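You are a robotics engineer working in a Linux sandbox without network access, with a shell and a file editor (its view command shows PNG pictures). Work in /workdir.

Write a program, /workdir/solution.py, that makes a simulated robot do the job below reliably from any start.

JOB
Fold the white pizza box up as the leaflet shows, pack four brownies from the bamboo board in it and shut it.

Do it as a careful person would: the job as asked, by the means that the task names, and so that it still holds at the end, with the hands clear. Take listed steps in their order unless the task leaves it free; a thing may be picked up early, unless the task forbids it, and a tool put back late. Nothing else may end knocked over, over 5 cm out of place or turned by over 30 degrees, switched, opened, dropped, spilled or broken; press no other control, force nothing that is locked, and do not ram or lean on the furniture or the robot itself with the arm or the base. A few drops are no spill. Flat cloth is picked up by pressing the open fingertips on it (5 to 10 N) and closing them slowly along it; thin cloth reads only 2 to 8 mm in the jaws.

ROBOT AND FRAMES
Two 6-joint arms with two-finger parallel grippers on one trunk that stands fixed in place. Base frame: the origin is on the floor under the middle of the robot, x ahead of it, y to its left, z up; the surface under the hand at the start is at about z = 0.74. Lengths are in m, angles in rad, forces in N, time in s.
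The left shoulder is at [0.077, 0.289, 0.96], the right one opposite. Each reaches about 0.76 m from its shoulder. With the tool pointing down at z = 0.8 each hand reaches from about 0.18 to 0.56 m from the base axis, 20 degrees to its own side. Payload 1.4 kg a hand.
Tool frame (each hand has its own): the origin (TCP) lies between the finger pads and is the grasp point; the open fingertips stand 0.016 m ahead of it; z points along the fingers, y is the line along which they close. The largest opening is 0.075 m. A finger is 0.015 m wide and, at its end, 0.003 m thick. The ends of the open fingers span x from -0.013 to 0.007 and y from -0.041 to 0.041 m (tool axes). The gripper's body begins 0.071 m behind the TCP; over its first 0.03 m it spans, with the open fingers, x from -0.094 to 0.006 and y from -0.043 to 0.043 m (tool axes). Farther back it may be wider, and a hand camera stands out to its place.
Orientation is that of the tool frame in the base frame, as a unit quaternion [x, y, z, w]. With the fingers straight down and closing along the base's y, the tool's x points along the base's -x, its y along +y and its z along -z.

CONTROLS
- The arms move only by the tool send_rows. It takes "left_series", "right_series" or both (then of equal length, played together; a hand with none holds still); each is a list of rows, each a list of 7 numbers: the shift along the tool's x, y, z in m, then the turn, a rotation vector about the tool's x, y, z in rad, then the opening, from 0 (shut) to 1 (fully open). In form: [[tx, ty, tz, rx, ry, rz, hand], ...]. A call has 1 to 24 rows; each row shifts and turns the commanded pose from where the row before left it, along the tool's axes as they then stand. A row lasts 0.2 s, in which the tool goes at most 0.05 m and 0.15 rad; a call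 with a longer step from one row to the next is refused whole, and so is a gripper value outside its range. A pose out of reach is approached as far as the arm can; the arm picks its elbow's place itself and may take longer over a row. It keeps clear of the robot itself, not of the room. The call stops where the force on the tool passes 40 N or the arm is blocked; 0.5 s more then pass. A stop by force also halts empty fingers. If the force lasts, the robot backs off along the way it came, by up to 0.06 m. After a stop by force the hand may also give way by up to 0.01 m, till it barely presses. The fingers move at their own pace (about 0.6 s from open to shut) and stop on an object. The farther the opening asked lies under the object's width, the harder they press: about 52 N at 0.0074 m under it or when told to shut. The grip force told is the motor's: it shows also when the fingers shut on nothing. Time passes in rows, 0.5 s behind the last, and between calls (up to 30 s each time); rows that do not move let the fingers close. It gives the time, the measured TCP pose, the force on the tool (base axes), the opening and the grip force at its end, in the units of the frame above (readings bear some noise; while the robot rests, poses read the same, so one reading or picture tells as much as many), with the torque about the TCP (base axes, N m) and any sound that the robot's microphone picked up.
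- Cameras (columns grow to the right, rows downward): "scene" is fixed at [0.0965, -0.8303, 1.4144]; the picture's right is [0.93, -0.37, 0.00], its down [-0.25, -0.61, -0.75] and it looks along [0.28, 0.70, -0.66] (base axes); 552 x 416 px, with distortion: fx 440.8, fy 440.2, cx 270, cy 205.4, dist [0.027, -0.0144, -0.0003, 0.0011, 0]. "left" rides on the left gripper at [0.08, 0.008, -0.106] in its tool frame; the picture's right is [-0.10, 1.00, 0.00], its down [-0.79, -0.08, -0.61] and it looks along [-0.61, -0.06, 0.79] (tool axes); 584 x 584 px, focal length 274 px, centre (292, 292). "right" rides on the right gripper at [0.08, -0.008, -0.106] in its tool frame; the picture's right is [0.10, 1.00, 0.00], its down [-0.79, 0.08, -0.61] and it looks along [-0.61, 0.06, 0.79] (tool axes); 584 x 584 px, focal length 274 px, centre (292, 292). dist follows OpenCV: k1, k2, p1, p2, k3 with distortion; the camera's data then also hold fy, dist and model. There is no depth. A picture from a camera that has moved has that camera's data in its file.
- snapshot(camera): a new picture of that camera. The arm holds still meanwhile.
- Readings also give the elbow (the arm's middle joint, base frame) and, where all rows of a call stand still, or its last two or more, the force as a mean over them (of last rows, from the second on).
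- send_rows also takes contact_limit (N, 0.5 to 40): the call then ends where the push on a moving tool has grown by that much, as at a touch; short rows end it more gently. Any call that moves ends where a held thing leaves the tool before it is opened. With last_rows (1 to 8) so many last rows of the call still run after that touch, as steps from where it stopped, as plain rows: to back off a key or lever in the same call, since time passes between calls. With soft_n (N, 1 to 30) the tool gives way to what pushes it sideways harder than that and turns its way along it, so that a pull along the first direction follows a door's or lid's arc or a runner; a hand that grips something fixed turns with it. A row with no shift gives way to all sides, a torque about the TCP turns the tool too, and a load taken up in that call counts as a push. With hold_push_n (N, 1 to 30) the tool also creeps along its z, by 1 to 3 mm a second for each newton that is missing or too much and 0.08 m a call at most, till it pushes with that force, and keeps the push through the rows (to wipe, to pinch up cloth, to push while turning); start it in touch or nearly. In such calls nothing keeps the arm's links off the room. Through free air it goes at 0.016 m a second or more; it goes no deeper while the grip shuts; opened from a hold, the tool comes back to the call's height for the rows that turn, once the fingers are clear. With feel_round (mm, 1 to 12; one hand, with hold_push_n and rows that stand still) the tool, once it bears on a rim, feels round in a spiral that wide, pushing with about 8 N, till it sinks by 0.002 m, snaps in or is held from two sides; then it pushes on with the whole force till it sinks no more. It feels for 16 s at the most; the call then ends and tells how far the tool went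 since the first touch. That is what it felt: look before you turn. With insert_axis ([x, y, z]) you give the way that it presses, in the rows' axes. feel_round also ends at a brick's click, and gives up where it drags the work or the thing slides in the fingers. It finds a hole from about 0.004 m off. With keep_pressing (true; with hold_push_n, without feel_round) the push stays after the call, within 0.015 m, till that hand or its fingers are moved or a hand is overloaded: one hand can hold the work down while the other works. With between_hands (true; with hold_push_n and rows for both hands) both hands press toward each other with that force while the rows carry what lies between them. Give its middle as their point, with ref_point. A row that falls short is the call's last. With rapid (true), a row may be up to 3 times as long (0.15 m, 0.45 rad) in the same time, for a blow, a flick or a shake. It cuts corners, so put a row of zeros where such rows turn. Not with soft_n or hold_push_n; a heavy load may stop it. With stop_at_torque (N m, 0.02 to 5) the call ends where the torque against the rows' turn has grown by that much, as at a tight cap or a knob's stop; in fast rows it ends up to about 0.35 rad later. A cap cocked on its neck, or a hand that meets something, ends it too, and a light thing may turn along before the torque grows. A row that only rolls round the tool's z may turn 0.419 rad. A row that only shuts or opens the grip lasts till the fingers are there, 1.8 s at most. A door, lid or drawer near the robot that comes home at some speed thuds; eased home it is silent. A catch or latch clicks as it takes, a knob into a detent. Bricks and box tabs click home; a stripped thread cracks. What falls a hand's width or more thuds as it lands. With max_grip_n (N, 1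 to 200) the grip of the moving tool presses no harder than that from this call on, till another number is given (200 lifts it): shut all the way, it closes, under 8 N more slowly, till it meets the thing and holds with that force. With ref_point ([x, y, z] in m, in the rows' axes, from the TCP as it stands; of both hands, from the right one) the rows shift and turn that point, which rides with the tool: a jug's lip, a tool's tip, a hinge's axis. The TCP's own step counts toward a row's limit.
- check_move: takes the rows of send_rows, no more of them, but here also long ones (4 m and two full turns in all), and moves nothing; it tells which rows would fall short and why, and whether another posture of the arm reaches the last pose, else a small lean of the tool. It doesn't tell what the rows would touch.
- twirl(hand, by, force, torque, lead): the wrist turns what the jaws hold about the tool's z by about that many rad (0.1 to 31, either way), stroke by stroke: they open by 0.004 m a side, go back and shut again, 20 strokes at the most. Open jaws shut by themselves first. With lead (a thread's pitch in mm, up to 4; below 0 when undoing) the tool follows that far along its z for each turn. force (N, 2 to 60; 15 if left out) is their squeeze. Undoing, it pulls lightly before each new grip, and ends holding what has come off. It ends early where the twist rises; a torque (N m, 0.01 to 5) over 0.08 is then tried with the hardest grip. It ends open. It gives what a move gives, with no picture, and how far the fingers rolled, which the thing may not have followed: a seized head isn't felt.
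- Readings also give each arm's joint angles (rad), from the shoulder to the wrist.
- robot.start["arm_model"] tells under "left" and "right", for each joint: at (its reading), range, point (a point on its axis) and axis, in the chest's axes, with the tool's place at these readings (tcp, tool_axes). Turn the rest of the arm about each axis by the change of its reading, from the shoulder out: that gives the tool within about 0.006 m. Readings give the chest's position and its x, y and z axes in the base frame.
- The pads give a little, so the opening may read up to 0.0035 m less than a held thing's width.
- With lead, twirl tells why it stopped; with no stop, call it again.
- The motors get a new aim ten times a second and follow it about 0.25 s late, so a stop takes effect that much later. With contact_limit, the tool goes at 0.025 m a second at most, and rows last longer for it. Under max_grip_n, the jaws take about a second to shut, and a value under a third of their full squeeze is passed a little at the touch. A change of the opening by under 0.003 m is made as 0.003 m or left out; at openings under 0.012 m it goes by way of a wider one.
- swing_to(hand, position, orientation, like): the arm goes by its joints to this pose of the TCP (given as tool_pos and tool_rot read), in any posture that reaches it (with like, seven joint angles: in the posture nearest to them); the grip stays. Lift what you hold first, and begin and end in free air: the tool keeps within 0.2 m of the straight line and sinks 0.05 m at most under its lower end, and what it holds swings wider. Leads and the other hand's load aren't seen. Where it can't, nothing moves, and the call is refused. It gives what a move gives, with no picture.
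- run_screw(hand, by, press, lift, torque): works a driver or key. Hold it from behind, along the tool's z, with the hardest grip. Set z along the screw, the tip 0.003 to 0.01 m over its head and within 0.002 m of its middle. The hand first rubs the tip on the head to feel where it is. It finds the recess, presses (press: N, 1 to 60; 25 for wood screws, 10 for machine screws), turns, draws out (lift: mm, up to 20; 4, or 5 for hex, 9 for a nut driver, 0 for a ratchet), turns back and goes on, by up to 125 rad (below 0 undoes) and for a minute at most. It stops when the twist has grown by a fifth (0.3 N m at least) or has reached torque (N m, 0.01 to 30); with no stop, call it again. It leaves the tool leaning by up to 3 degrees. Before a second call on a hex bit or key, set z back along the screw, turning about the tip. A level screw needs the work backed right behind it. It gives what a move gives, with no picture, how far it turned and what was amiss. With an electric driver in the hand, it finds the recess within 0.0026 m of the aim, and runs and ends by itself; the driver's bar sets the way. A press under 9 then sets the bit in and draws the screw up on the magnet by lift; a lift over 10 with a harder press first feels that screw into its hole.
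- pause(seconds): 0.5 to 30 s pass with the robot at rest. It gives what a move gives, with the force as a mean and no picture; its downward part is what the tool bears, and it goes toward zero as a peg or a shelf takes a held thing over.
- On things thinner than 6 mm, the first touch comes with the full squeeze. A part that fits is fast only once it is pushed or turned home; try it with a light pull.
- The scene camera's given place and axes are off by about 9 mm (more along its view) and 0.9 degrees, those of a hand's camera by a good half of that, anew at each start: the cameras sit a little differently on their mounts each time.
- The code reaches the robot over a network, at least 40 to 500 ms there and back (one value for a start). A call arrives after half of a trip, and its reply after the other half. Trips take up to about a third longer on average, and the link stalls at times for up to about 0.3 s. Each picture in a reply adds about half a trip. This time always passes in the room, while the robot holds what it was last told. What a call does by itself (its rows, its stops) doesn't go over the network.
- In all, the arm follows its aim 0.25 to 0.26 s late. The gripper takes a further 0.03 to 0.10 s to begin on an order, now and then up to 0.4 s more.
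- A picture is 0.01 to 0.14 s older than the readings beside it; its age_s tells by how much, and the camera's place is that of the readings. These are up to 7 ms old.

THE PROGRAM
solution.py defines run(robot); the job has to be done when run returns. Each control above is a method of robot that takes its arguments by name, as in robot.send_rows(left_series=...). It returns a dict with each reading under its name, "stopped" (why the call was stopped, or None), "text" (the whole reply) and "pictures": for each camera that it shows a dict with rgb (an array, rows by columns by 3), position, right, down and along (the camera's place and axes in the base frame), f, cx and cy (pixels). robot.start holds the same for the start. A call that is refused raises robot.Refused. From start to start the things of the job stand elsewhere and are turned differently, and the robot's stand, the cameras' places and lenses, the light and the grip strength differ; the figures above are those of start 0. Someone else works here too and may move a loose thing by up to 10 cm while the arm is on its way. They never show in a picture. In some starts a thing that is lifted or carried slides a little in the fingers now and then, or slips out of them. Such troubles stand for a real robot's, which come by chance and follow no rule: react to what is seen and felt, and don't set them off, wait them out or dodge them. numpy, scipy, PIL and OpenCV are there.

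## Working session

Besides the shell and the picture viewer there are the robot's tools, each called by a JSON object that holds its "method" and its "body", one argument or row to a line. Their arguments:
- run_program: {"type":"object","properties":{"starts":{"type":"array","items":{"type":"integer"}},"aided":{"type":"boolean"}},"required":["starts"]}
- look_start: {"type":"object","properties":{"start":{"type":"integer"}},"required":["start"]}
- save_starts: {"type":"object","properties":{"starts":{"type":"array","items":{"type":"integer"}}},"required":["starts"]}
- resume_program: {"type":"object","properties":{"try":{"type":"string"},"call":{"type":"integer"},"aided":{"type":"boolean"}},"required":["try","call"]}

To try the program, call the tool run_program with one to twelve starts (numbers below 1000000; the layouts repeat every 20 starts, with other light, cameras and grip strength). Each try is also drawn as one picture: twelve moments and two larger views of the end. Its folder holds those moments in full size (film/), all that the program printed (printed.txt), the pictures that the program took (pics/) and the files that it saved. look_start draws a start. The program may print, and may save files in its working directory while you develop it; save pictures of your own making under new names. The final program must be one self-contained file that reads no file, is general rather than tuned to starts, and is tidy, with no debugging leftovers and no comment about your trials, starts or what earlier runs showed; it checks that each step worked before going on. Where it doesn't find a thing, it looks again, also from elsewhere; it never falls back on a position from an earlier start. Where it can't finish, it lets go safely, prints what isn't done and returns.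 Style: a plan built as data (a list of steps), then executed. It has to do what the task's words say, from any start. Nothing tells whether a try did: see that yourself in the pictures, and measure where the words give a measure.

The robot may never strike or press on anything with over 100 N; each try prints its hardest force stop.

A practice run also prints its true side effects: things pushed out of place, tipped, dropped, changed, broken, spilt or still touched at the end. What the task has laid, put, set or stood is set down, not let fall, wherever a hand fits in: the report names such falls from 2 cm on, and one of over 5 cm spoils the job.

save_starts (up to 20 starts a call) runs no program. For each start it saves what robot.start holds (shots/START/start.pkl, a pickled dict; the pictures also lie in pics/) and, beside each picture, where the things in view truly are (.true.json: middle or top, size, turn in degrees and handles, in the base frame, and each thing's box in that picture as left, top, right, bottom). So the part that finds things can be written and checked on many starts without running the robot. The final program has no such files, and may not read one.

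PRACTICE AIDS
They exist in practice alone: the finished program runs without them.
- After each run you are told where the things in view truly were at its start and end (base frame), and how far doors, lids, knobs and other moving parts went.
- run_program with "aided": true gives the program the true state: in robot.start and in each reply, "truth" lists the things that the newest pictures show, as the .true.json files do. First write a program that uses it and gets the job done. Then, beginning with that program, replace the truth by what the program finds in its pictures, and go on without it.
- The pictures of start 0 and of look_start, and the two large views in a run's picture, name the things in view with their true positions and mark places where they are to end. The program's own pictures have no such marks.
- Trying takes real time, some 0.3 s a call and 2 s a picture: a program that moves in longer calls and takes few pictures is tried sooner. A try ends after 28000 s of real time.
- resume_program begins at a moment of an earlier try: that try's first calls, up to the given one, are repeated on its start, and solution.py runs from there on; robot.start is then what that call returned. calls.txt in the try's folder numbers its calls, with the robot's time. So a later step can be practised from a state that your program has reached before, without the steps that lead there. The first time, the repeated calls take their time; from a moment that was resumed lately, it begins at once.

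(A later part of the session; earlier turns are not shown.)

View /workdir/tmp/a.png

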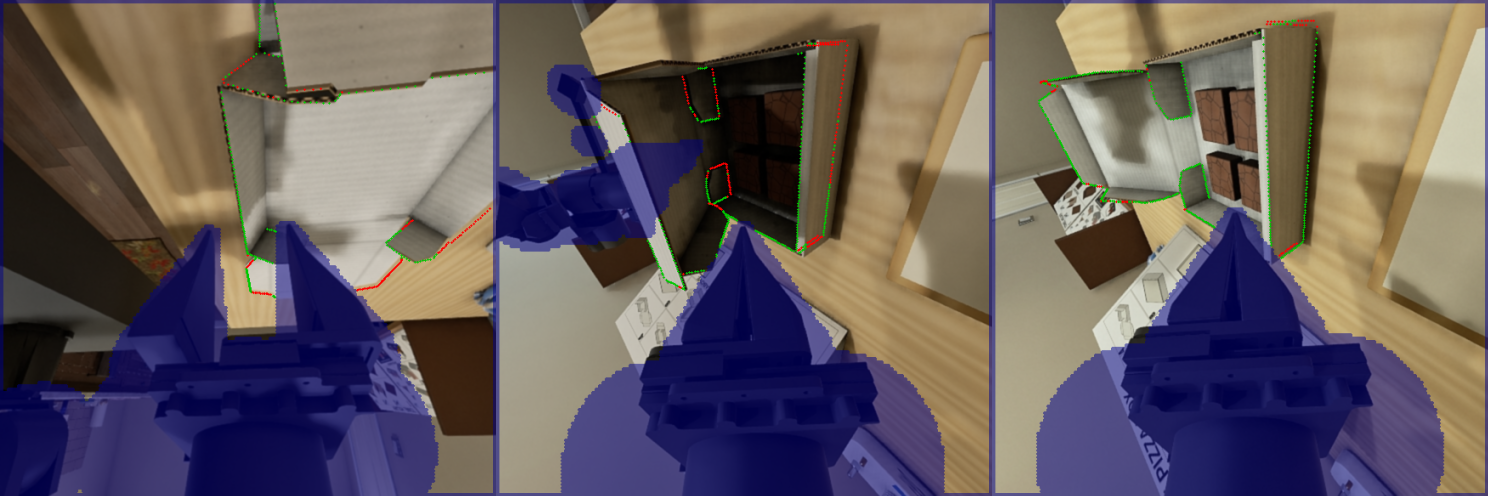

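```bash
cd /workdir; ls; wc -l p/*; cat b
```

```text
__pycache__
b
build.sh
dev
full.txt
lg
old
p
pics
runs
shots
solution.py
start0
tmp
tools
w
   97 p/10_geometry.py
   85 p/20_arm.py
  127 p/30_blank.py
  302 p/40_vision.py
  204 p/50_rig.py
  219 p/60_basics.py
  110 p/70_flaps.py
   89 p/75_ears.py
  168 p/80_front.py
   47 p/85_lid.py
  117 p/90_pack.py
  108 p/95_shut.py
   79 p/99_plan.py
 1752 total
#!/bin/bash
# ./b "STEPS expr" [run:n | run:stepname-prefix ...]
cd /workdir; cat p/*.py tools/hook.py tools/extra.py > solution.py
STEPS="$1"; shift
[ -n "$1" ] && python3 - "$@" <<'Q'
import sys,pickle,glob,re
out=[]
for arg in sys.argv[1:]:
    r,n=arg.split(':'); r=r.replace('_','_start') if 'start' not in r else r
    d=sorted(glob.glob(f'runs/{r}')+glob.glob(f'runs/{r}_*'))[0]; S=pickle.load(open(d+'/states.pkl','rb'))
    if not n.isdigit(): n=[re.search(r'@(\d+)',l)[1] for l in open(d+'/log.txt') if l.startswith('== '+n)][0]
    n=int(n); last=int(open(d+'/calls.txt').read().strip().split('\n')[-1].split()[0])
    out.append(S[n]); print('resume',d[5:],last-S['n']+n)
open('solution.py','a').write(f'STATE={out!r}\n')
Q
[ -n "$STEPS" ] && echo "STEPS=[$STEPS]" >> solution.py; python3 -m py_compile solution.py
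```

```bash
cd /workdir; cat p/10_geometry.py p/20_arm.py
```

```text
"""Folds a flat pizza box blank, packs four brownies into it and shuts it.

Lengths are in mm, angles in degrees (joints and rotation vectors in rad), forces in N. Places are given in the box
frame: its origin lies on the table under the middle of the floor panel, u points to the far wall, v to the front
wall and z up. The hand cameras match the card's edges to a model of the blank. That calibrates the arms, locates the
box and measures the folds.
"""
import re
from contextlib import contextmanager, suppress

import cv2
import numpy as np

TABLE = 740.0
UP = np.array([0.0, 0.0, 1.0])


class Setback(Exception):
    """A step did not go as planned."""


# ---------------------------------------------------------------- geometry

def vec(*values):
    return np.array(values, float)


def sin(degrees):
    return np.sin(np.radians(degrees))


def cos(degrees):
    return np.cos(np.radians(degrees))


def rotation(vector):
    return cv2.Rodrigues(np.asarray(vector, float))[0]


def rotvec(matrix):
    return cv2.Rodrigues(np.ascontiguousarray(matrix))[0].ravel()


def rx(degrees):
    return rotation([np.radians(degrees), 0, 0])


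def ry(degrees):
    return rotation([0, np.radians(degrees), 0])


def rz(degrees):
    return rotation([0, 0, np.radians(degrees)])


def att(face, azimuth=0, tilt=0):
    """Attitude of a hand: fingers down with the camera looking toward `face`, then tips swung toward `azimuth`."""
    return rz(azimuth) @ ry(-tilt) @ rz(face - azimuth) @ np.diag([-1.0, 1.0, -1.0])


def frame(axes, origin):
    pose = np.eye(4)
    pose[:3, :3], pose[:3, 3] = axes, origin
    return pose


def squared_up(axes):
    left, _, right = np.linalg.svd(axes)
    return left @ right


def apply(pose, points):
    return np.asarray(points) @ pose[:3, :3].T + pose[:3, 3]


def inverse(pose):
    return frame(pose[:3, :3].T, -pose[:3, :3].T @ pose[:3, 3])


def nudged(pose, step):
    """The pose shifted by step[:3] and turned about its origin by step[3:], both in the outer axes."""
    return frame(rotation(step[3:6]) @ pose[:3, :3], pose[:3, 3] + step[:3])


def step_between(start, end):
    return np.r_[end[:3, 3] - start[:3, 3], rotvec(end[:3, :3] @ start[:3, :3].T)]


def on_table(x, y, yaw):
    return frame(rz(yaw), (x, y, TABLE))


def between(start, end, count):
    """Evenly spaced values after `start`, up to `end`."""
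    return list(np.linspace(start, end, count + 1)[1:])


# ---------------------------------------------------------------- arms

JOINTS = [0, 1, 3, 4, 5, 6]
SERVO_STIFFNESS = vec(250, 350, 350, 20, 12, 10) * 1000      # N mm per rad between command and reading
FLEX = vec(0.5, 0.5, 1.5, 12, 14, 14) * 1e-6                 # rad per N mm between reading and true angle
HAND_WEIGHT, HAND_CENTRE = 9.8, vec(-40, 0, -120)
# Unknowns of each arm: joint offsets (6), shift (3) and lean (2) of its foot, shift (3) and turn (3) of its camera.
ERROR_MEAN = np.r_[np.zeros(9), 0.005, -0.017, np.zeros(6)]
ERROR_SPREAD = np.r_[np.radians([1, 1, 1, 2.5, 2.5, 5]), 8, 8, 4, 0.008, 0.008, 5, 5, 5, 0.008, 0.008, 0.008]


class Arm:
    """Kinematics of one arm, and how its true hand departs from the readings."""

    def __init__(self, model, chest):
        self.home = np.array(model['at'])[JOINTS]
        self.limits = np.array(model['range'])[JOINTS]
        self.points = apply(chest, np.array(model['point'])[JOINTS] * 1000)
        axes = np.array(model['axis'])[JOINTS] @ chest[:3, :3].T
        self.axes = axes / np.linalg.norm(axes, axis=1)[:, None]
        self.tool = chest @ frame(squared_up(np.array(model['tool_axes']).T), np.array(model['tcp']) * 1000)

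    def forward(self, joints):
        """Tool pose, Jacobian and a point on each joint's axis."""
        pose, points, axes = np.eye(4), [], []
        for point, axis, angle in zip(self.points, self.axes, joints - self.home):
            points.append(apply(pose, point))
            axes.append(pose[:3, :3] @ axis)
            turn = rotation(axis * angle)
            pose = pose @ frame(turn, point - turn @ point)
        pose, points, axes = pose @ self.tool, np.array(points), np.array(axes)
        return pose, np.vstack([np.cross(axes, pose[:3, 3] - points).T, axes.T]), points

    def solve(self, pose, joints=None):
        """Joint angles for a tool pose, and their margin to the limits (negative when out of reach)."""
        joints = self.home if joints is None else joints
        scale = vec(1, 1, 1, 200, 200, 200)
        for _ in range(60):
            now, jacobian, _ = self.forward(joints)
            error, jacobian = step_between(now, pose) * scale, jacobian * scale[:, None]
            if np.linalg.norm(error) < 0.02:
                break
            step = np.linalg.solve(jacobian.T @ jacobian + 10 * np.eye(6), jacobian.T @ error)
            joints = joints + step * min(1, 0.3 / np.abs(step).max())
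        margin = np.minimum(joints - self.limits[:, 0], self.limits[:, 1] - joints).min()
        return joints, margin if np.linalg.norm(error) < 1 else -1

    def foot(self, errors):
        turn = rotation([errors[9], errors[10], 0])
        return frame(turn, errors[6:9] + self.points[0] - turn @ self.points[0])

    def bend(self, joints, errors, load):
        """What each joint truly has beyond its reading, under a load (force and torque) on the tool."""
        pose, jacobian, _ = self.forward(joints)
        weight = -HAND_WEIGHT * UP
        return errors[:6] + FLEX * (jacobian.T @ (load + np.r_[weight, np.cross(pose[:3, :3] @ HAND_CENTRE, weight)]))

    def true_pose(self, joints, errors, load=0):
        return self.foot(errors) @ self.forward(joints + self.bend(joints, errors, load))[0]

    def command(self, pose, errors, push):
        """Pose to command so that the hand truly is at `pose` while it exerts `push` (force and torque)."""
        joints, _ = self.solve(inverse(self.foot(errors)) @ pose)
        give = self.forward(joints)[1].T @ push / SERVO_STIFFNESS
        return self.forward(joints - self.bend(joints, errors, -push) + give)[0]

    def spheres(self, joints, pose, width):
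        """Spheres (x, y, z, radius) that fill the arm, the gripper and its camera."""
        def chain(start, end, count):
            return list(np.linspace(start, end, count))

        hand = chain((-44, 0, -110, 40), (-44, 0, -170, 34), 3) + [(85, 0, -114, 24), (30, 0, -125, 16)]
        hand += chain((-12, -36, -88, 22), (-12, 36, -88, 22), 5) + chain((-8, -16, -76, 15), (-8, 16, -76, 15), 3)
        for side in (-1, 1):
            y = side * width / 2
            hand += chain((2, y + side, 11, 5), (-4, y + side * 4, -8, 10), 4)
            hand += chain((-8, y + side * 6, -20, 14), (-18, y + side * 12, -62, 25), 5)
            hand += [(x, side * 36, -88, 20) for x in (-80, -44)] + [(x, y + side * 12, -80, 18) for x in (-78, -46)]
        hand = np.array(hand)
        hand[:, :3] = apply(pose, hand[:, :3])
        at = self.forward(joints)[2]
        links = [chain(np.r_[at[i], radius], np.r_[at[i + 1], radius], 7) for i, radius in ((1, 50), (2, 45), (3, 42))]
        return np.vstack([hand, *links])
```

```bash
cd /workdir; cat p/30_blank.py p/40_vision.py
```

```text
# ---------------------------------------------------------------- the blank

CARD = 2.8


def _panels():
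    """name: (parent, point on its crease, axis of its crease, outline, numbers of the outline's cut sides)."""
    panels = {
        'floor': (None, None, None, [(-86.5, -91.5), (86.5, -91.5), (86.5, 91.5), (-86.5, 91.5)], ()),
        'front': ('floor', (0, 91.5), (1, 0), [(-88.8, 91.5), (88.8, 91.5), (88.8, 139.7), (-88.8, 139.7)], (1, 3)),
        'rim': ('front', (0, 139.7), (1, 0), [(-84.6, 139.7), (84.6, 139.7), (84.6, 146.5), (-84.6, 146.5)], (1, 3)),
        'inner': ('rim', (0, 146.5), (1, 0), [(-84.6, 146.5), (84.6, 146.5), (81.2, 192.8), (-81.2, 192.8)], (1, 3)),
        'back': ('floor', (0, -91.5), (-1, 0), [(86.5, -91.5), (-86.5, -91.5), (-86.5, -140), (86.5, -140)], (1, 3)),
        'lid': ('back', (0, -140), (-1, 0), [(81.2, -140), (-81.2, -140), (-81.2, -313.4), (81.2, -313.4)], ()),
        'flap': ('lid', (0, -313.4), (-1, 0), [(77.7, -313.4), (-77.7, -313.4), (-66, -353.3), (66, -353.3)],
                 (1, 2, 3)),
    }
    halves = {
        'wall': ('floor', (86.5, 0), (0, -1), [(86.5, 88.2), (86.5, -88.2), (135, -88.2), (135, 88.2)], (2,)),
        'front ear': ('wall', (0, 88.2), (1, 0),
                      [(90.5, 88.2), (133, 88.2), (133, 128.2), (123, 148.2), (90.5, 148.2)], (1, 2, 3, 4)),
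        'back ear': ('wall', (0, -88.2), (-1, 0),
                     [(133, -88.2), (90.1, -88.2), (90.1, -144.2), (123, -144.2), (133, -124.2)], (1, 2, 3, 4)),
        'wing': ('lid', (81.2, 0), (0, -1),
                 [(81.2, -145.8), (81.2, -307.6), (122.4, -291.3), (122.4, -190), (109, -165.5), (100.5, -155.4),
                  (91.4, -148.8)], (1, 2, 3, 4, 5, 6)),
    }
    for side, sign in (('far', 1), ('near', -1)):
        for name, (parent, point, axis, outline, cut) in halves.items():
            parent = f'{side} {parent}' if parent in halves else parent
            panels[f'{side} {name}'] = (parent, (sign * point[0], point[1]), (axis[0], sign * axis[1]),
                                        [(sign * u, v) for u, v in outline], cut)
    return panels


PANELS = _panels()
NAMES = list(PANELS)
HINGES = NAMES[1:]
# The folds that the seated tabs hold fast.
LOCKED = {'front': 89.9, 'rim': 80.1, 'inner': 99.9, 'far wall': 88.9, 'near wall': 88.9,
          'far front ear': 89.9, 'near front ear': 89.9}


def _handed(outline):
    """1 for an outline that runs anticlockwise, else -1."""
    (a, b), (c, d) = np.subtract(outline[1], outline[0]), np.subtract(outline[2], outline[1])
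    return np.sign(a * d - b * c)


def _edge_samples():
    """Points along the cuts and creases of the flat blank: place, outward normal, panel number, crease or not."""
    lines = [('inner', (a, v), (b, v), 1, False)
             for a, b, v in ((81, 66, 192.8), (64, 32, 195.6), (31, -31, 192.8), (-32, -64, 195.6), (-66, -81, 192.8))]
    for a, b in ((29.7, 66), (-66, -29.7)):
        lines += [('floor', (b, 82.7), (a, 82.7), 1, False), ('floor', (a, 87), (b, 87), 1, False)]
    for name in HINGES:
        outline, cut = PANELS[name][3:]
        lines += [(name, outline[i], outline[(i + 1) % len(outline)], _handed(outline), i == 0) for i in (0, *cut)]
    samples = []
    for name, start, end, handed, crease in lines:
        length = np.linalg.norm(np.subtract(end, start))
        along = np.subtract(end, start) / length
        for distance in np.arange(2.5, length - 1, 3.0):
            samples.append((*(start + distance * along), *(handed * along[::-1] * (1, -1)), NAMES.index(name), crease))
    samples = np.array(samples)
    return samples[:, :2], samples[:, 2:4], samples[:, 4].astype(int), samples[:, 5] > 0


EDGE_PLACE, EDGE_NORMAL, EDGE_PANEL, EDGE_IS_CREASE = _edge_samples()


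def carried_by(hinge):
    """Which edge samples move with a hinge."""
    def hangs_on(name):
        return name is not None and (name == hinge or hangs_on(PANELS[name][0]))

    return np.array([hangs_on(name) for name in NAMES])[EDGE_PANEL]


def panel_poses(folds):
    """For each panel, the pose that takes it from the flat blank to its place at these fold angles."""
    poses = {'floor': np.eye(4)}
    for name in HINGES:
        parent, point, axis = PANELS[name][:3]
        turn, centre = rotation(vec(*axis, 0) * np.radians(folds[name])), vec(*point, CARD / 2)
        poses[name] = poses[parent] @ frame(turn, centre - turn @ centre)
    return poses


def crossings(poses, eye, points):
    """For each panel and point: how far beyond the point the ray from the eye crosses the panel (nan if not)."""
    beyond = np.full((len(NAMES), len(points)), np.nan)
    for row, name in zip(beyond, NAMES):
        flat = inverse(poses[name])
        origin = apply(flat, eye)
        rays = apply(flat, points) - origin
        share = (CARD / 2 - origin[2]) / (rays[:, 2] + 1e-9)
        corners = np.array(PANELS[name][3])
        normals = (np.roll(corners, -1, 0) - corners)[:, ::-1] * (1, -1) * _handed(corners)
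        outside = (origin[:2] + share[:, None] * rays[:, :2]) @ normals.T - (corners * normals).sum(1)
        hit = (outside < np.linalg.norm(normals, axis=1)).all(1) & (share > 0)
        row[hit] = ((share - 1) * np.linalg.norm(rays, axis=1))[hit]
    return beyond


class Outline:
    """The edge samples of the folded blank as they face an eye."""

    def __init__(self, folds, eye):
        self.poses = panel_poses(folds)
        poses = np.array([self.poses[name] for name in NAMES])[EDGE_PANEL]
        face = poses[:, :3, 2]
        self.outward = np.einsum('nij,nj->ni', poses[:, :3, :2], EDGE_NORMAL)
        self.along = np.cross(face, self.outward)
        middle = np.einsum('nij,nj->ni', poses[:, :3, :2], EDGE_PLACE) + poses[:, :3, 3] + face * CARD / 2
        facing = ((eye - middle) * face).sum(1) / np.linalg.norm(eye - middle, axis=1)
        fold = np.array([folds.get(name, 0) for name in NAMES])[EDGE_PANEL]
        ridge = self.outward * sin(fold / 2)[:, None] - face * cos(fold / 2)[:, None]
        self.points = middle + CARD / 2 * np.where(EDGE_IS_CREASE[:, None], ridge, face * np.sign(facing)[:, None])
        beyond = crossings(self.poses, eye, self.points)
        beyond[EDGE_PANEL, np.arange(len(fold))] = np.nan
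        hidden = (beyond < np.where(EDGE_IS_CREASE, -6, -1)).any(0)
        self.shown = ~hidden & np.where(EDGE_IS_CREASE, (fold > 45) & (facing < -0.12), np.abs(facing) > 0.12)
        self.white = ~EDGE_IS_CREASE & (facing > 0) & (face[:, 2] > 0.7)     # surely brighter than what lies outside
        self.weight = np.where(EDGE_IS_CREASE, 0.3, np.where(self.white, 1.0, 0.5))


# ---------------------------------------------------------------- seeing

BEARINGS = 16
APEX = vec(6.5, 0, 13)                                        # the fingertips' top as the hand camera sees it
POSE_NOISE = np.diag(np.r_[[0.8] * 3, [0.003] * 3] ** 2)      # what the arm model leaves unexplained


def sample(image, pixels):
    pixels = pixels.astype(np.float32)
    return cv2.remap(image, pixels[..., 0], pixels[..., 1], cv2.INTER_LINEAR, borderMode=cv2.BORDER_REPLICATE)


def camera_pose(picture):
    axes = np.array([picture['right'], picture['down'], picture['along']]).T
    return frame(squared_up(axes), np.array(picture['position']) * 1000)


def fingertip_pixel(picture, guess):
    """The topmost point of the dark finger near this pixel, or None."""
    left, top = (guess - 36).astype(int)
    patch = cv2.GaussianBlur(picture['rgb'][top:top + 92, left:left + 72, 0].astype(np.float32), (0, 0), 0.6)
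    patch = cv2.resize(patch, None, fx=4, fy=4, interpolation=cv2.INTER_CUBIC)
    dark, light = np.percentile(patch, (3, 70))
    finger = cv2.morphologyEx((patch < dark + 0.36 * (light - dark)).astype(np.uint8), cv2.MORPH_OPEN,
                              cv2.getStructuringElement(cv2.MORPH_ELLIPSE, (13, 13)))
    labels = cv2.connectedComponents(finger)[1]
    if not labels[-1].any():
        return None
    rows, columns = np.nonzero(labels == np.bincount(labels[-1][labels[-1] > 0]).argmax())
    if rows.min() < 2:
        return None
    return vec(columns[rows < rows.min() + 6].mean() + 0.5, rows.min()) / 4 + (left, top)


def mount_shift(picture, mount, width):
    """How far the camera sits from its given mount, judged by where the open fingertips show; None if unclear."""
    tips = np.array([APEX + (0, side * (width / 2 + 1.4), 0) for side in (-1, 1)])
    centre, rays = vec(picture['cx'], picture['cy']), []
    for tip in apply(inverse(mount), tips):
        pixel = fingertip_pixel(picture, picture['f'] * tip[:2] / tip[2] + centre)
        if pixel is None:
            return None
        rays.append(mount[:3, :3] @ np.r_[(pixel - centre) / picture['f'], 1])
    lengths, misfit = np.linalg.lstsq(np.c_[-rays[0], rays[1]], tips[1] - tips[0], rcond=None)[:2]
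    shift = (tips - lengths[:, None] * rays).mean(0) - mount[:3, 3]
    return shift if misfit.sum() < 9 and np.abs(shift).max() < 20 else None


class View:
    """A hand camera's picture, with the robot masked out. Spheres are given in the camera's frame."""

    def __init__(self, picture, spheres):
        self.rgb = cv2.GaussianBlur(picture['rgb'].astype(np.float32), (0, 0), 0.7)
        self.focal, self.centre = picture['f'], vec(picture['cx'], picture['cy']) - 0.5
        self.shade = np.log(self.rgb[..., 2] + 12)
        self.size = np.array(self.shade.shape[::-1])
        rays = self.rays(np.stack(np.meshgrid(*[np.arange(1.5, n, 4) for n in self.size]), -1))
        spheres = spheres[np.linalg.norm(spheres[:, :3], axis=1) > spheres[:, 3] + 5]
        covered = (rays @ spheres[:, :3].T > np.sqrt((spheres[:, :3] ** 2).sum(1) - spheres[:, 3] ** 2)).any(-1)
        covered = cv2.resize(cv2.dilate(covered.astype(np.uint8), np.ones((3, 3))), tuple(self.size.tolist()))
        self.clear = np.pad(1 - covered[4:-4, 4:-4], 4).astype(np.float32)
        self.contrast, self.maps = None, {}

    def rays(self, pixels):
        rays = np.concatenate([(pixels - self.centre) / self.focal, np.ones_like(pixels[..., :1])], -1)
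        return rays / np.linalg.norm(rays, axis=-1, keepdims=True)

    def pixels(self, points):
        """Where points of the camera's frame show; those behind it fall far outside."""
        depth = points[..., 2:]
        return np.where(depth > 20, self.focal * points[..., :2] / np.maximum(depth, 20) + self.centre, -1e4)

    def project(self, outline, cameras, chosen):
        """For each camera pose and chosen sample: pixel, outward unit normal, and weight (0 where not in sight)."""
        axes, eyes = cameras[:, :3, :3], cameras[:, None, :3, 3]
        points = outline.points[chosen] - eyes
        pixels = self.pixels(points @ axes)
        along = self.pixels((points + outline.along[chosen]) @ axes) - pixels
        outward = self.pixels((points + outline.outward[chosen]) @ axes) - pixels
        scale = np.linalg.norm(along, axis=-1) + 1e-9
        normals = along[..., ::-1] * (1, -1) / scale[..., None]
        normals *= np.sign((normals * outward).sum(-1))[..., None]
        return pixels, normals, outline.weight[chosen] * np.minimum(scale, 1) * (sample(self.clear, pixels) > 0.9)

    def edge_maps(self, slack):
        """For each bearing: evidence (-1 to 1) of a step to darker within `slack` pixels, then of any step."""
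        if self.contrast is None:
            x, y = np.meshgrid(*[np.arange(-7, 8)] * 2)
            steps = []
            for bearing in np.arange(BEARINGS // 2) * 360 / BEARINGS:
                across, along = x * cos(bearing) + y * sin(bearing), y * cos(bearing) - x * sin(bearing)
                kernel = -across * np.exp(-across ** 2 / 2.5 - along ** 2 / 24)
                steps.append(cv2.filter2D(self.shade, -1, 2 * kernel / np.abs(kernel).sum()) * self.clear)
            self.contrast = [np.clip((step - 0.06) / 0.16, 0, 1) for step in steps + [-step for step in steps]]
        if slack not in self.maps:
            disc = cv2.getStructuringElement(cv2.MORPH_ELLIPSE, (2 * slack + 1, 2 * slack + 1))
            darker = [cv2.dilate(step, disc) for step in self.contrast]
            either = [np.maximum(darker[i], 0.8 * darker[i - BEARINGS // 2]) for i in range(BEARINGS)]
            self.maps[slack] = np.array([cv2.blur(near, (slack, slack)) - 0.3 - 0.6 * cv2.blur(near, (81, 81))
                                         for near in darker + either])
        return self.maps[slack]

    def score(self, outline, cameras, chosen, slack):
        """How well the chosen samples lie on edges of the picture, for each camera pose."""
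        pixels, normals, weight = self.project(outline, cameras, chosen)
        bearing = np.rint(np.arctan2(normals[..., 1], normals[..., 0]) * BEARINGS / (2 * np.pi)).astype(int) % BEARINGS
        pixels = np.clip(np.rint(pixels), 0, self.size - 1).astype(int)
        evidence = self.edge_maps(slack)[bearing + BEARINGS * ~outline.white[chosen], pixels[..., 1], pixels[..., 0]]
        return (weight * evidence).sum(-1)

    def nearest_edges(self, pixels, normals, white, reach):
        """Distance along each normal to the likeliest edge, and whether there is one."""
        places = np.arange(-reach - 1, reach + 1.01, 0.5)
        line = pixels[:, None] + places[:, None] * normals[:, None]
        aside = (normals[:, ::-1] * (1, -1))[:, None]
        profile = np.mean([sample(self.shade, line + shift * aside) for shift in (-3, -1.5, 0, 1.5, 3)], 0)
        step, places = (profile[:, :-4] - profile[:, 4:]) * (sample(self.clear, line[:, 2:-2]) > 0.9), places[2:-2]
        step = np.where(white[:, None], step, np.maximum(step, -0.6 * step))
        best = (np.minimum(step, 0.35 + 0.1 * step) * np.exp(-0.6 * (places / reach) ** 2)).argmax(1)
        inside = (best > 0) & (best < len(places) - 1)
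        best, rows = np.clip(best, 1, len(places) - 2), np.arange(len(pixels))
        before, peak, after = step[rows, best - 1], step[rows, best], step[rows, best + 1]
        refined = np.clip(0.5 * (after - before) / np.maximum(2 * peak - before - after, 1e-3), -1, 1)
        return places[best] + 0.5 * refined, inside & (peak > 0.07)


class Match:
    """The camera pose and loose folds that lay the outline on a view's edges, refined from a first guess."""

    def __init__(self, view, camera, folds, expected, covariance):
        self.camera, self.folds, self.prior = camera, dict(folds), covariance
        loose = [name for name in HINGES if folds[name] > 2 and folds[name] != LOCKED.get(name)]
        self.found = self.sought = 0.0
        stiffness = np.diag(np.r_[np.zeros(6), [np.radians(8) ** -2] * len(loose)])
        stiffness[:6, :6] = np.linalg.inv(covariance)
        self.information = stiffness
        for reach in (10, 7, 5, 4, 3, 3):
            outline = Outline(self.folds, self.camera[:3, 3])
            pixels, normals, weight = (a[0] for a in view.project(outline, self.camera[None], slice(None)))
            used = np.flatnonzero(outline.shown & (weight > 0))
            if len(used) < 8:
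                self.found = self.sought = 0.0
                return
            gaps, found = view.nearest_edges(pixels[used], normals[used], outline.white[used], reach)
            slopes = self.slopes(view, outline, used, normals[used], loose)
            drift = np.r_[step_between(expected, self.camera), np.radians([self.folds[n] - folds[n] for n in loose])]
            step = np.zeros(len(drift))
            for tolerance in np.maximum(reach / 3 * 0.75 ** np.arange(6), 0.9):
                misses = (gaps - slopes @ step) / tolerance
                trust = 0.25 * found * weight[used] / ((1 + misses ** 2) * tolerance) ** 2
                self.information = slopes.T @ (slopes * trust[:, None]) + stiffness
                step = np.linalg.solve(self.information, slopes.T @ (trust * gaps) - stiffness @ drift)
            self.camera = nudged(self.camera, step)
            for name, change in zip(loose, np.degrees(step[6:])):
                self.folds[name] += change
        self.weights, self.hits = np.zeros((2, len(EDGE_PANEL)))
        self.weights[used] = weight[used]
        self.hits[used] = weight[used] * (found & (np.abs(gaps - slopes @ step) < 1.8))
        self.sought, self.found = self.weights.sum(), self.hits.sum()
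        self.surprise = (drift + step)[:6] @ stiffness[:6, :6] @ (drift + step)[:6]

    def slopes(self, view, outline, used, normals, loose):
        """Pixels that each sample moves along its normal, per unit of camera motion and of each loose fold."""
        points, axes = outline.points[used], self.camera[:3, :3]
        rays = points - self.camera[:3, 3]
        local = rays @ axes
        depth = local[:, 2:]
        pull = np.c_[normals, -(normals * local[:, :2]).sum(1, keepdims=True) / depth] * view.focal / depth @ axes.T
        columns = [-pull, -np.cross(rays, pull)]
        for name in loose:
            pose, (point, axis) = outline.poses[name], PANELS[name][1:3]
            swing = np.cross(pose[:3, :2] @ axis, points - apply(pose, (*point, CARD / 2)))
            columns.append((carried_by(name)[used] * (swing * pull).sum(1))[:, None])
        return np.hstack(columns)

    @property
    def merit(self):
        return 2 * self.found - self.sought - 0.5 * min(self.surprise, 30) if self.sought else -np.inf

    @property
    def good(self):
        return self.found > max(15, 0.6 * self.sought)


def span(name, low, high, stride=4):
    """Alternatives for one fold."""
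    return [{name: angle} for angle in np.arange(low, high + 0.1, stride)]


def pairs(first, second):
    return [{**a, **b} for a in first for b in second]


def camera_grid(camera, reach, turn, stride):
    """Camera poses for a box shifted by up to `reach` mm and turned by up to `turn` degrees."""
    def steps(limit, size):
        return np.arange(-round(limit / size), round(limit / size) + 1) * size

    shifts = np.stack(np.meshgrid(steps(reach, stride), steps(reach, stride), [0]), -1).reshape(-1, 3)
    return [np.array([frame(turned[:3, :3], turned[:3, 3] + shift) for shift in shifts])
            for turned in (frame(rz(yaw), 0) @ camera for yaw in steps(turn, 2.5))]


def best_guesses(view, grid, alternatives, believed, count, wide=False):
    """The best distinct (camera pose, folds) among these; where the view tells nothing, the believed folds win."""
    eye = grid[len(grid) // 2][:, :3, 3].mean(0)
    cameras, scores = np.concatenate(grid), []
    for folds in alternatives:
        outline = Outline(folds, eye)
        chosen = np.flatnonzero((outline.shown | wide & ~EDGE_IS_CREASE) & (np.arange(len(EDGE_PANEL)) % 3 == 0))
        scores.append(np.concatenate([view.score(outline, poses, chosen, 7 if wide else 5) for poses in grid]))
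    angles, best = np.array([[folds[name] for name in HINGES] for folds in alternatives]), []
    scores = np.array(scores) - 0.01 * np.abs(angles - [believed[name] for name in HINGES]).sum(1, keepdims=True)
    while len(best) < count and np.isfinite(scores.max()):
        i, j = np.unravel_index(scores.argmax(), scores.shape)
        best.append((cameras[j], alternatives[i]))
        close = np.linalg.norm(cameras[:, :3, 3] - cameras[j, :3, 3], axis=1) < (25 if wide else 12)
        scores[np.ix_(np.abs(angles - angles[i]).max(1) < 10, close)] = -np.inf
    return best


def best_match(view, camera, covariance, folds, doubts):
    """The best match near a camera pose; each doubt lists alternatives for some folds."""
    spread = np.sqrt(np.diag(covariance))
    grid = camera_grid(camera, min(2.5 * spread[:2].max(), 30), min(2 * np.degrees(spread[5]), 10),
                       np.clip(camera[2, 3] / 40, 4, 7))
    guesses = best_guesses(view, grid, [folds], folds, 2)
    for doubt in doubts:
        guesses = best_guesses(view, grid, [{**guesses[0][1], **option} for option in doubt], folds, 3)
    matches = [Match(view, *guess, camera, covariance) for guess in [(camera, guesses[0][1]), *guesses]]
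    return max(matches, key=lambda match: match.merit)


class World:
    """What is believed: the box's place and the arms' errors (one Kalman filter), and the fold angles."""

    PART = {'left': slice(3, 20), 'right': slice(20, 37)}

    def __init__(self):
        self.state = np.r_[390, -190, 0, ERROR_MEAN, ERROR_MEAN]
        self.covariance = np.diag(np.r_[100, 100, 30, ERROR_SPREAD, ERROR_SPREAD] ** 2)
        self.folds = dict.fromkeys(HINGES, 0.0)

    @property
    def box(self):
        return on_table(*self.state[:3])

    def errors(self, side):
        return self.state[self.PART[side]]

    def set_mount(self, side, shift):
        places = np.r_[self.PART[side]][11:14]
        self.state[places], self.covariance[places, places] = shift, 0.4 ** 2

    def fix_arms(self):
        self.covariance[3:], self.covariance[:, 3:] = 0, 0

    def unsettle(self, shift, turn):
        """Allows for the box having moved by about this much."""
        self.covariance[:3, :3] += np.diag(vec(shift, shift, turn) ** 2)

    def linearise(self, side, camera_at, state):
        """The camera's pose in the box frame in this state, its derivative and its covariance."""
        def camera(values):
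            return inverse(on_table(*values[:3])) @ camera_at(values[self.PART[side]])

        pose, slopes = camera(state), np.zeros((6, len(state)))
        for i in np.r_[:3, self.PART[side]]:
            if self.covariance[i, i] > 0:
                slopes[:, i] = step_between(pose, camera(state + 1e-3 * (np.arange(len(state)) == i))) / 1e-3
        return pose, slopes, slopes @ self.covariance @ slopes.T + POSE_NOISE

    def absorb(self, side, camera_at, match):
        """Kalman update from a matched camera pose."""
        state = self.state
        for _ in range(4):
            pose, slopes, spread = self.linearise(side, camera_at, state)
            gain = self.covariance @ slopes.T @ np.linalg.inv(spread)
            state = self.state + gain @ (step_between(pose, match.camera) + slopes @ (state - self.state))
        information = match.information.copy()
        information[:6, :6] += np.linalg.inv(spread) - np.linalg.inv(match.prior)
        self.covariance = self.covariance - gain @ (spread - np.linalg.inv(information)[:6, :6]) @ gain.T
        self.state, self.folds = state, match.folds

    def observe(self, side, camera_at, view, doubts=()):
        """Takes in a view, searching the whole table if need be. Gives the match, or None."""
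        camera, _, spread = self.linearise(side, camera_at, self.state)
        match = best_match(view, camera, spread, self.folds, doubts)
        if not match.good or match.surprise > 40 or self.covariance[0, 0] > 50 ** 2:
            spread = spread + np.diag(vec(6, 6, 0, 0, 0, 0.03) ** 2)
            guesses = best_guesses(view, camera_grid(camera, 140, 35, 9), [self.folds], self.folds, 4, True)
            other = max((best_match(view, guess, spread, self.folds, doubts) for guess, _ in guesses),
                        key=lambda match: match.merit)
            if other.good and other.merit > match.merit + 5:
                match = other
                self.unsettle(100, 30)
        if not match.good:
            return None
        self.absorb(side, camera_at, match)
        return match
```

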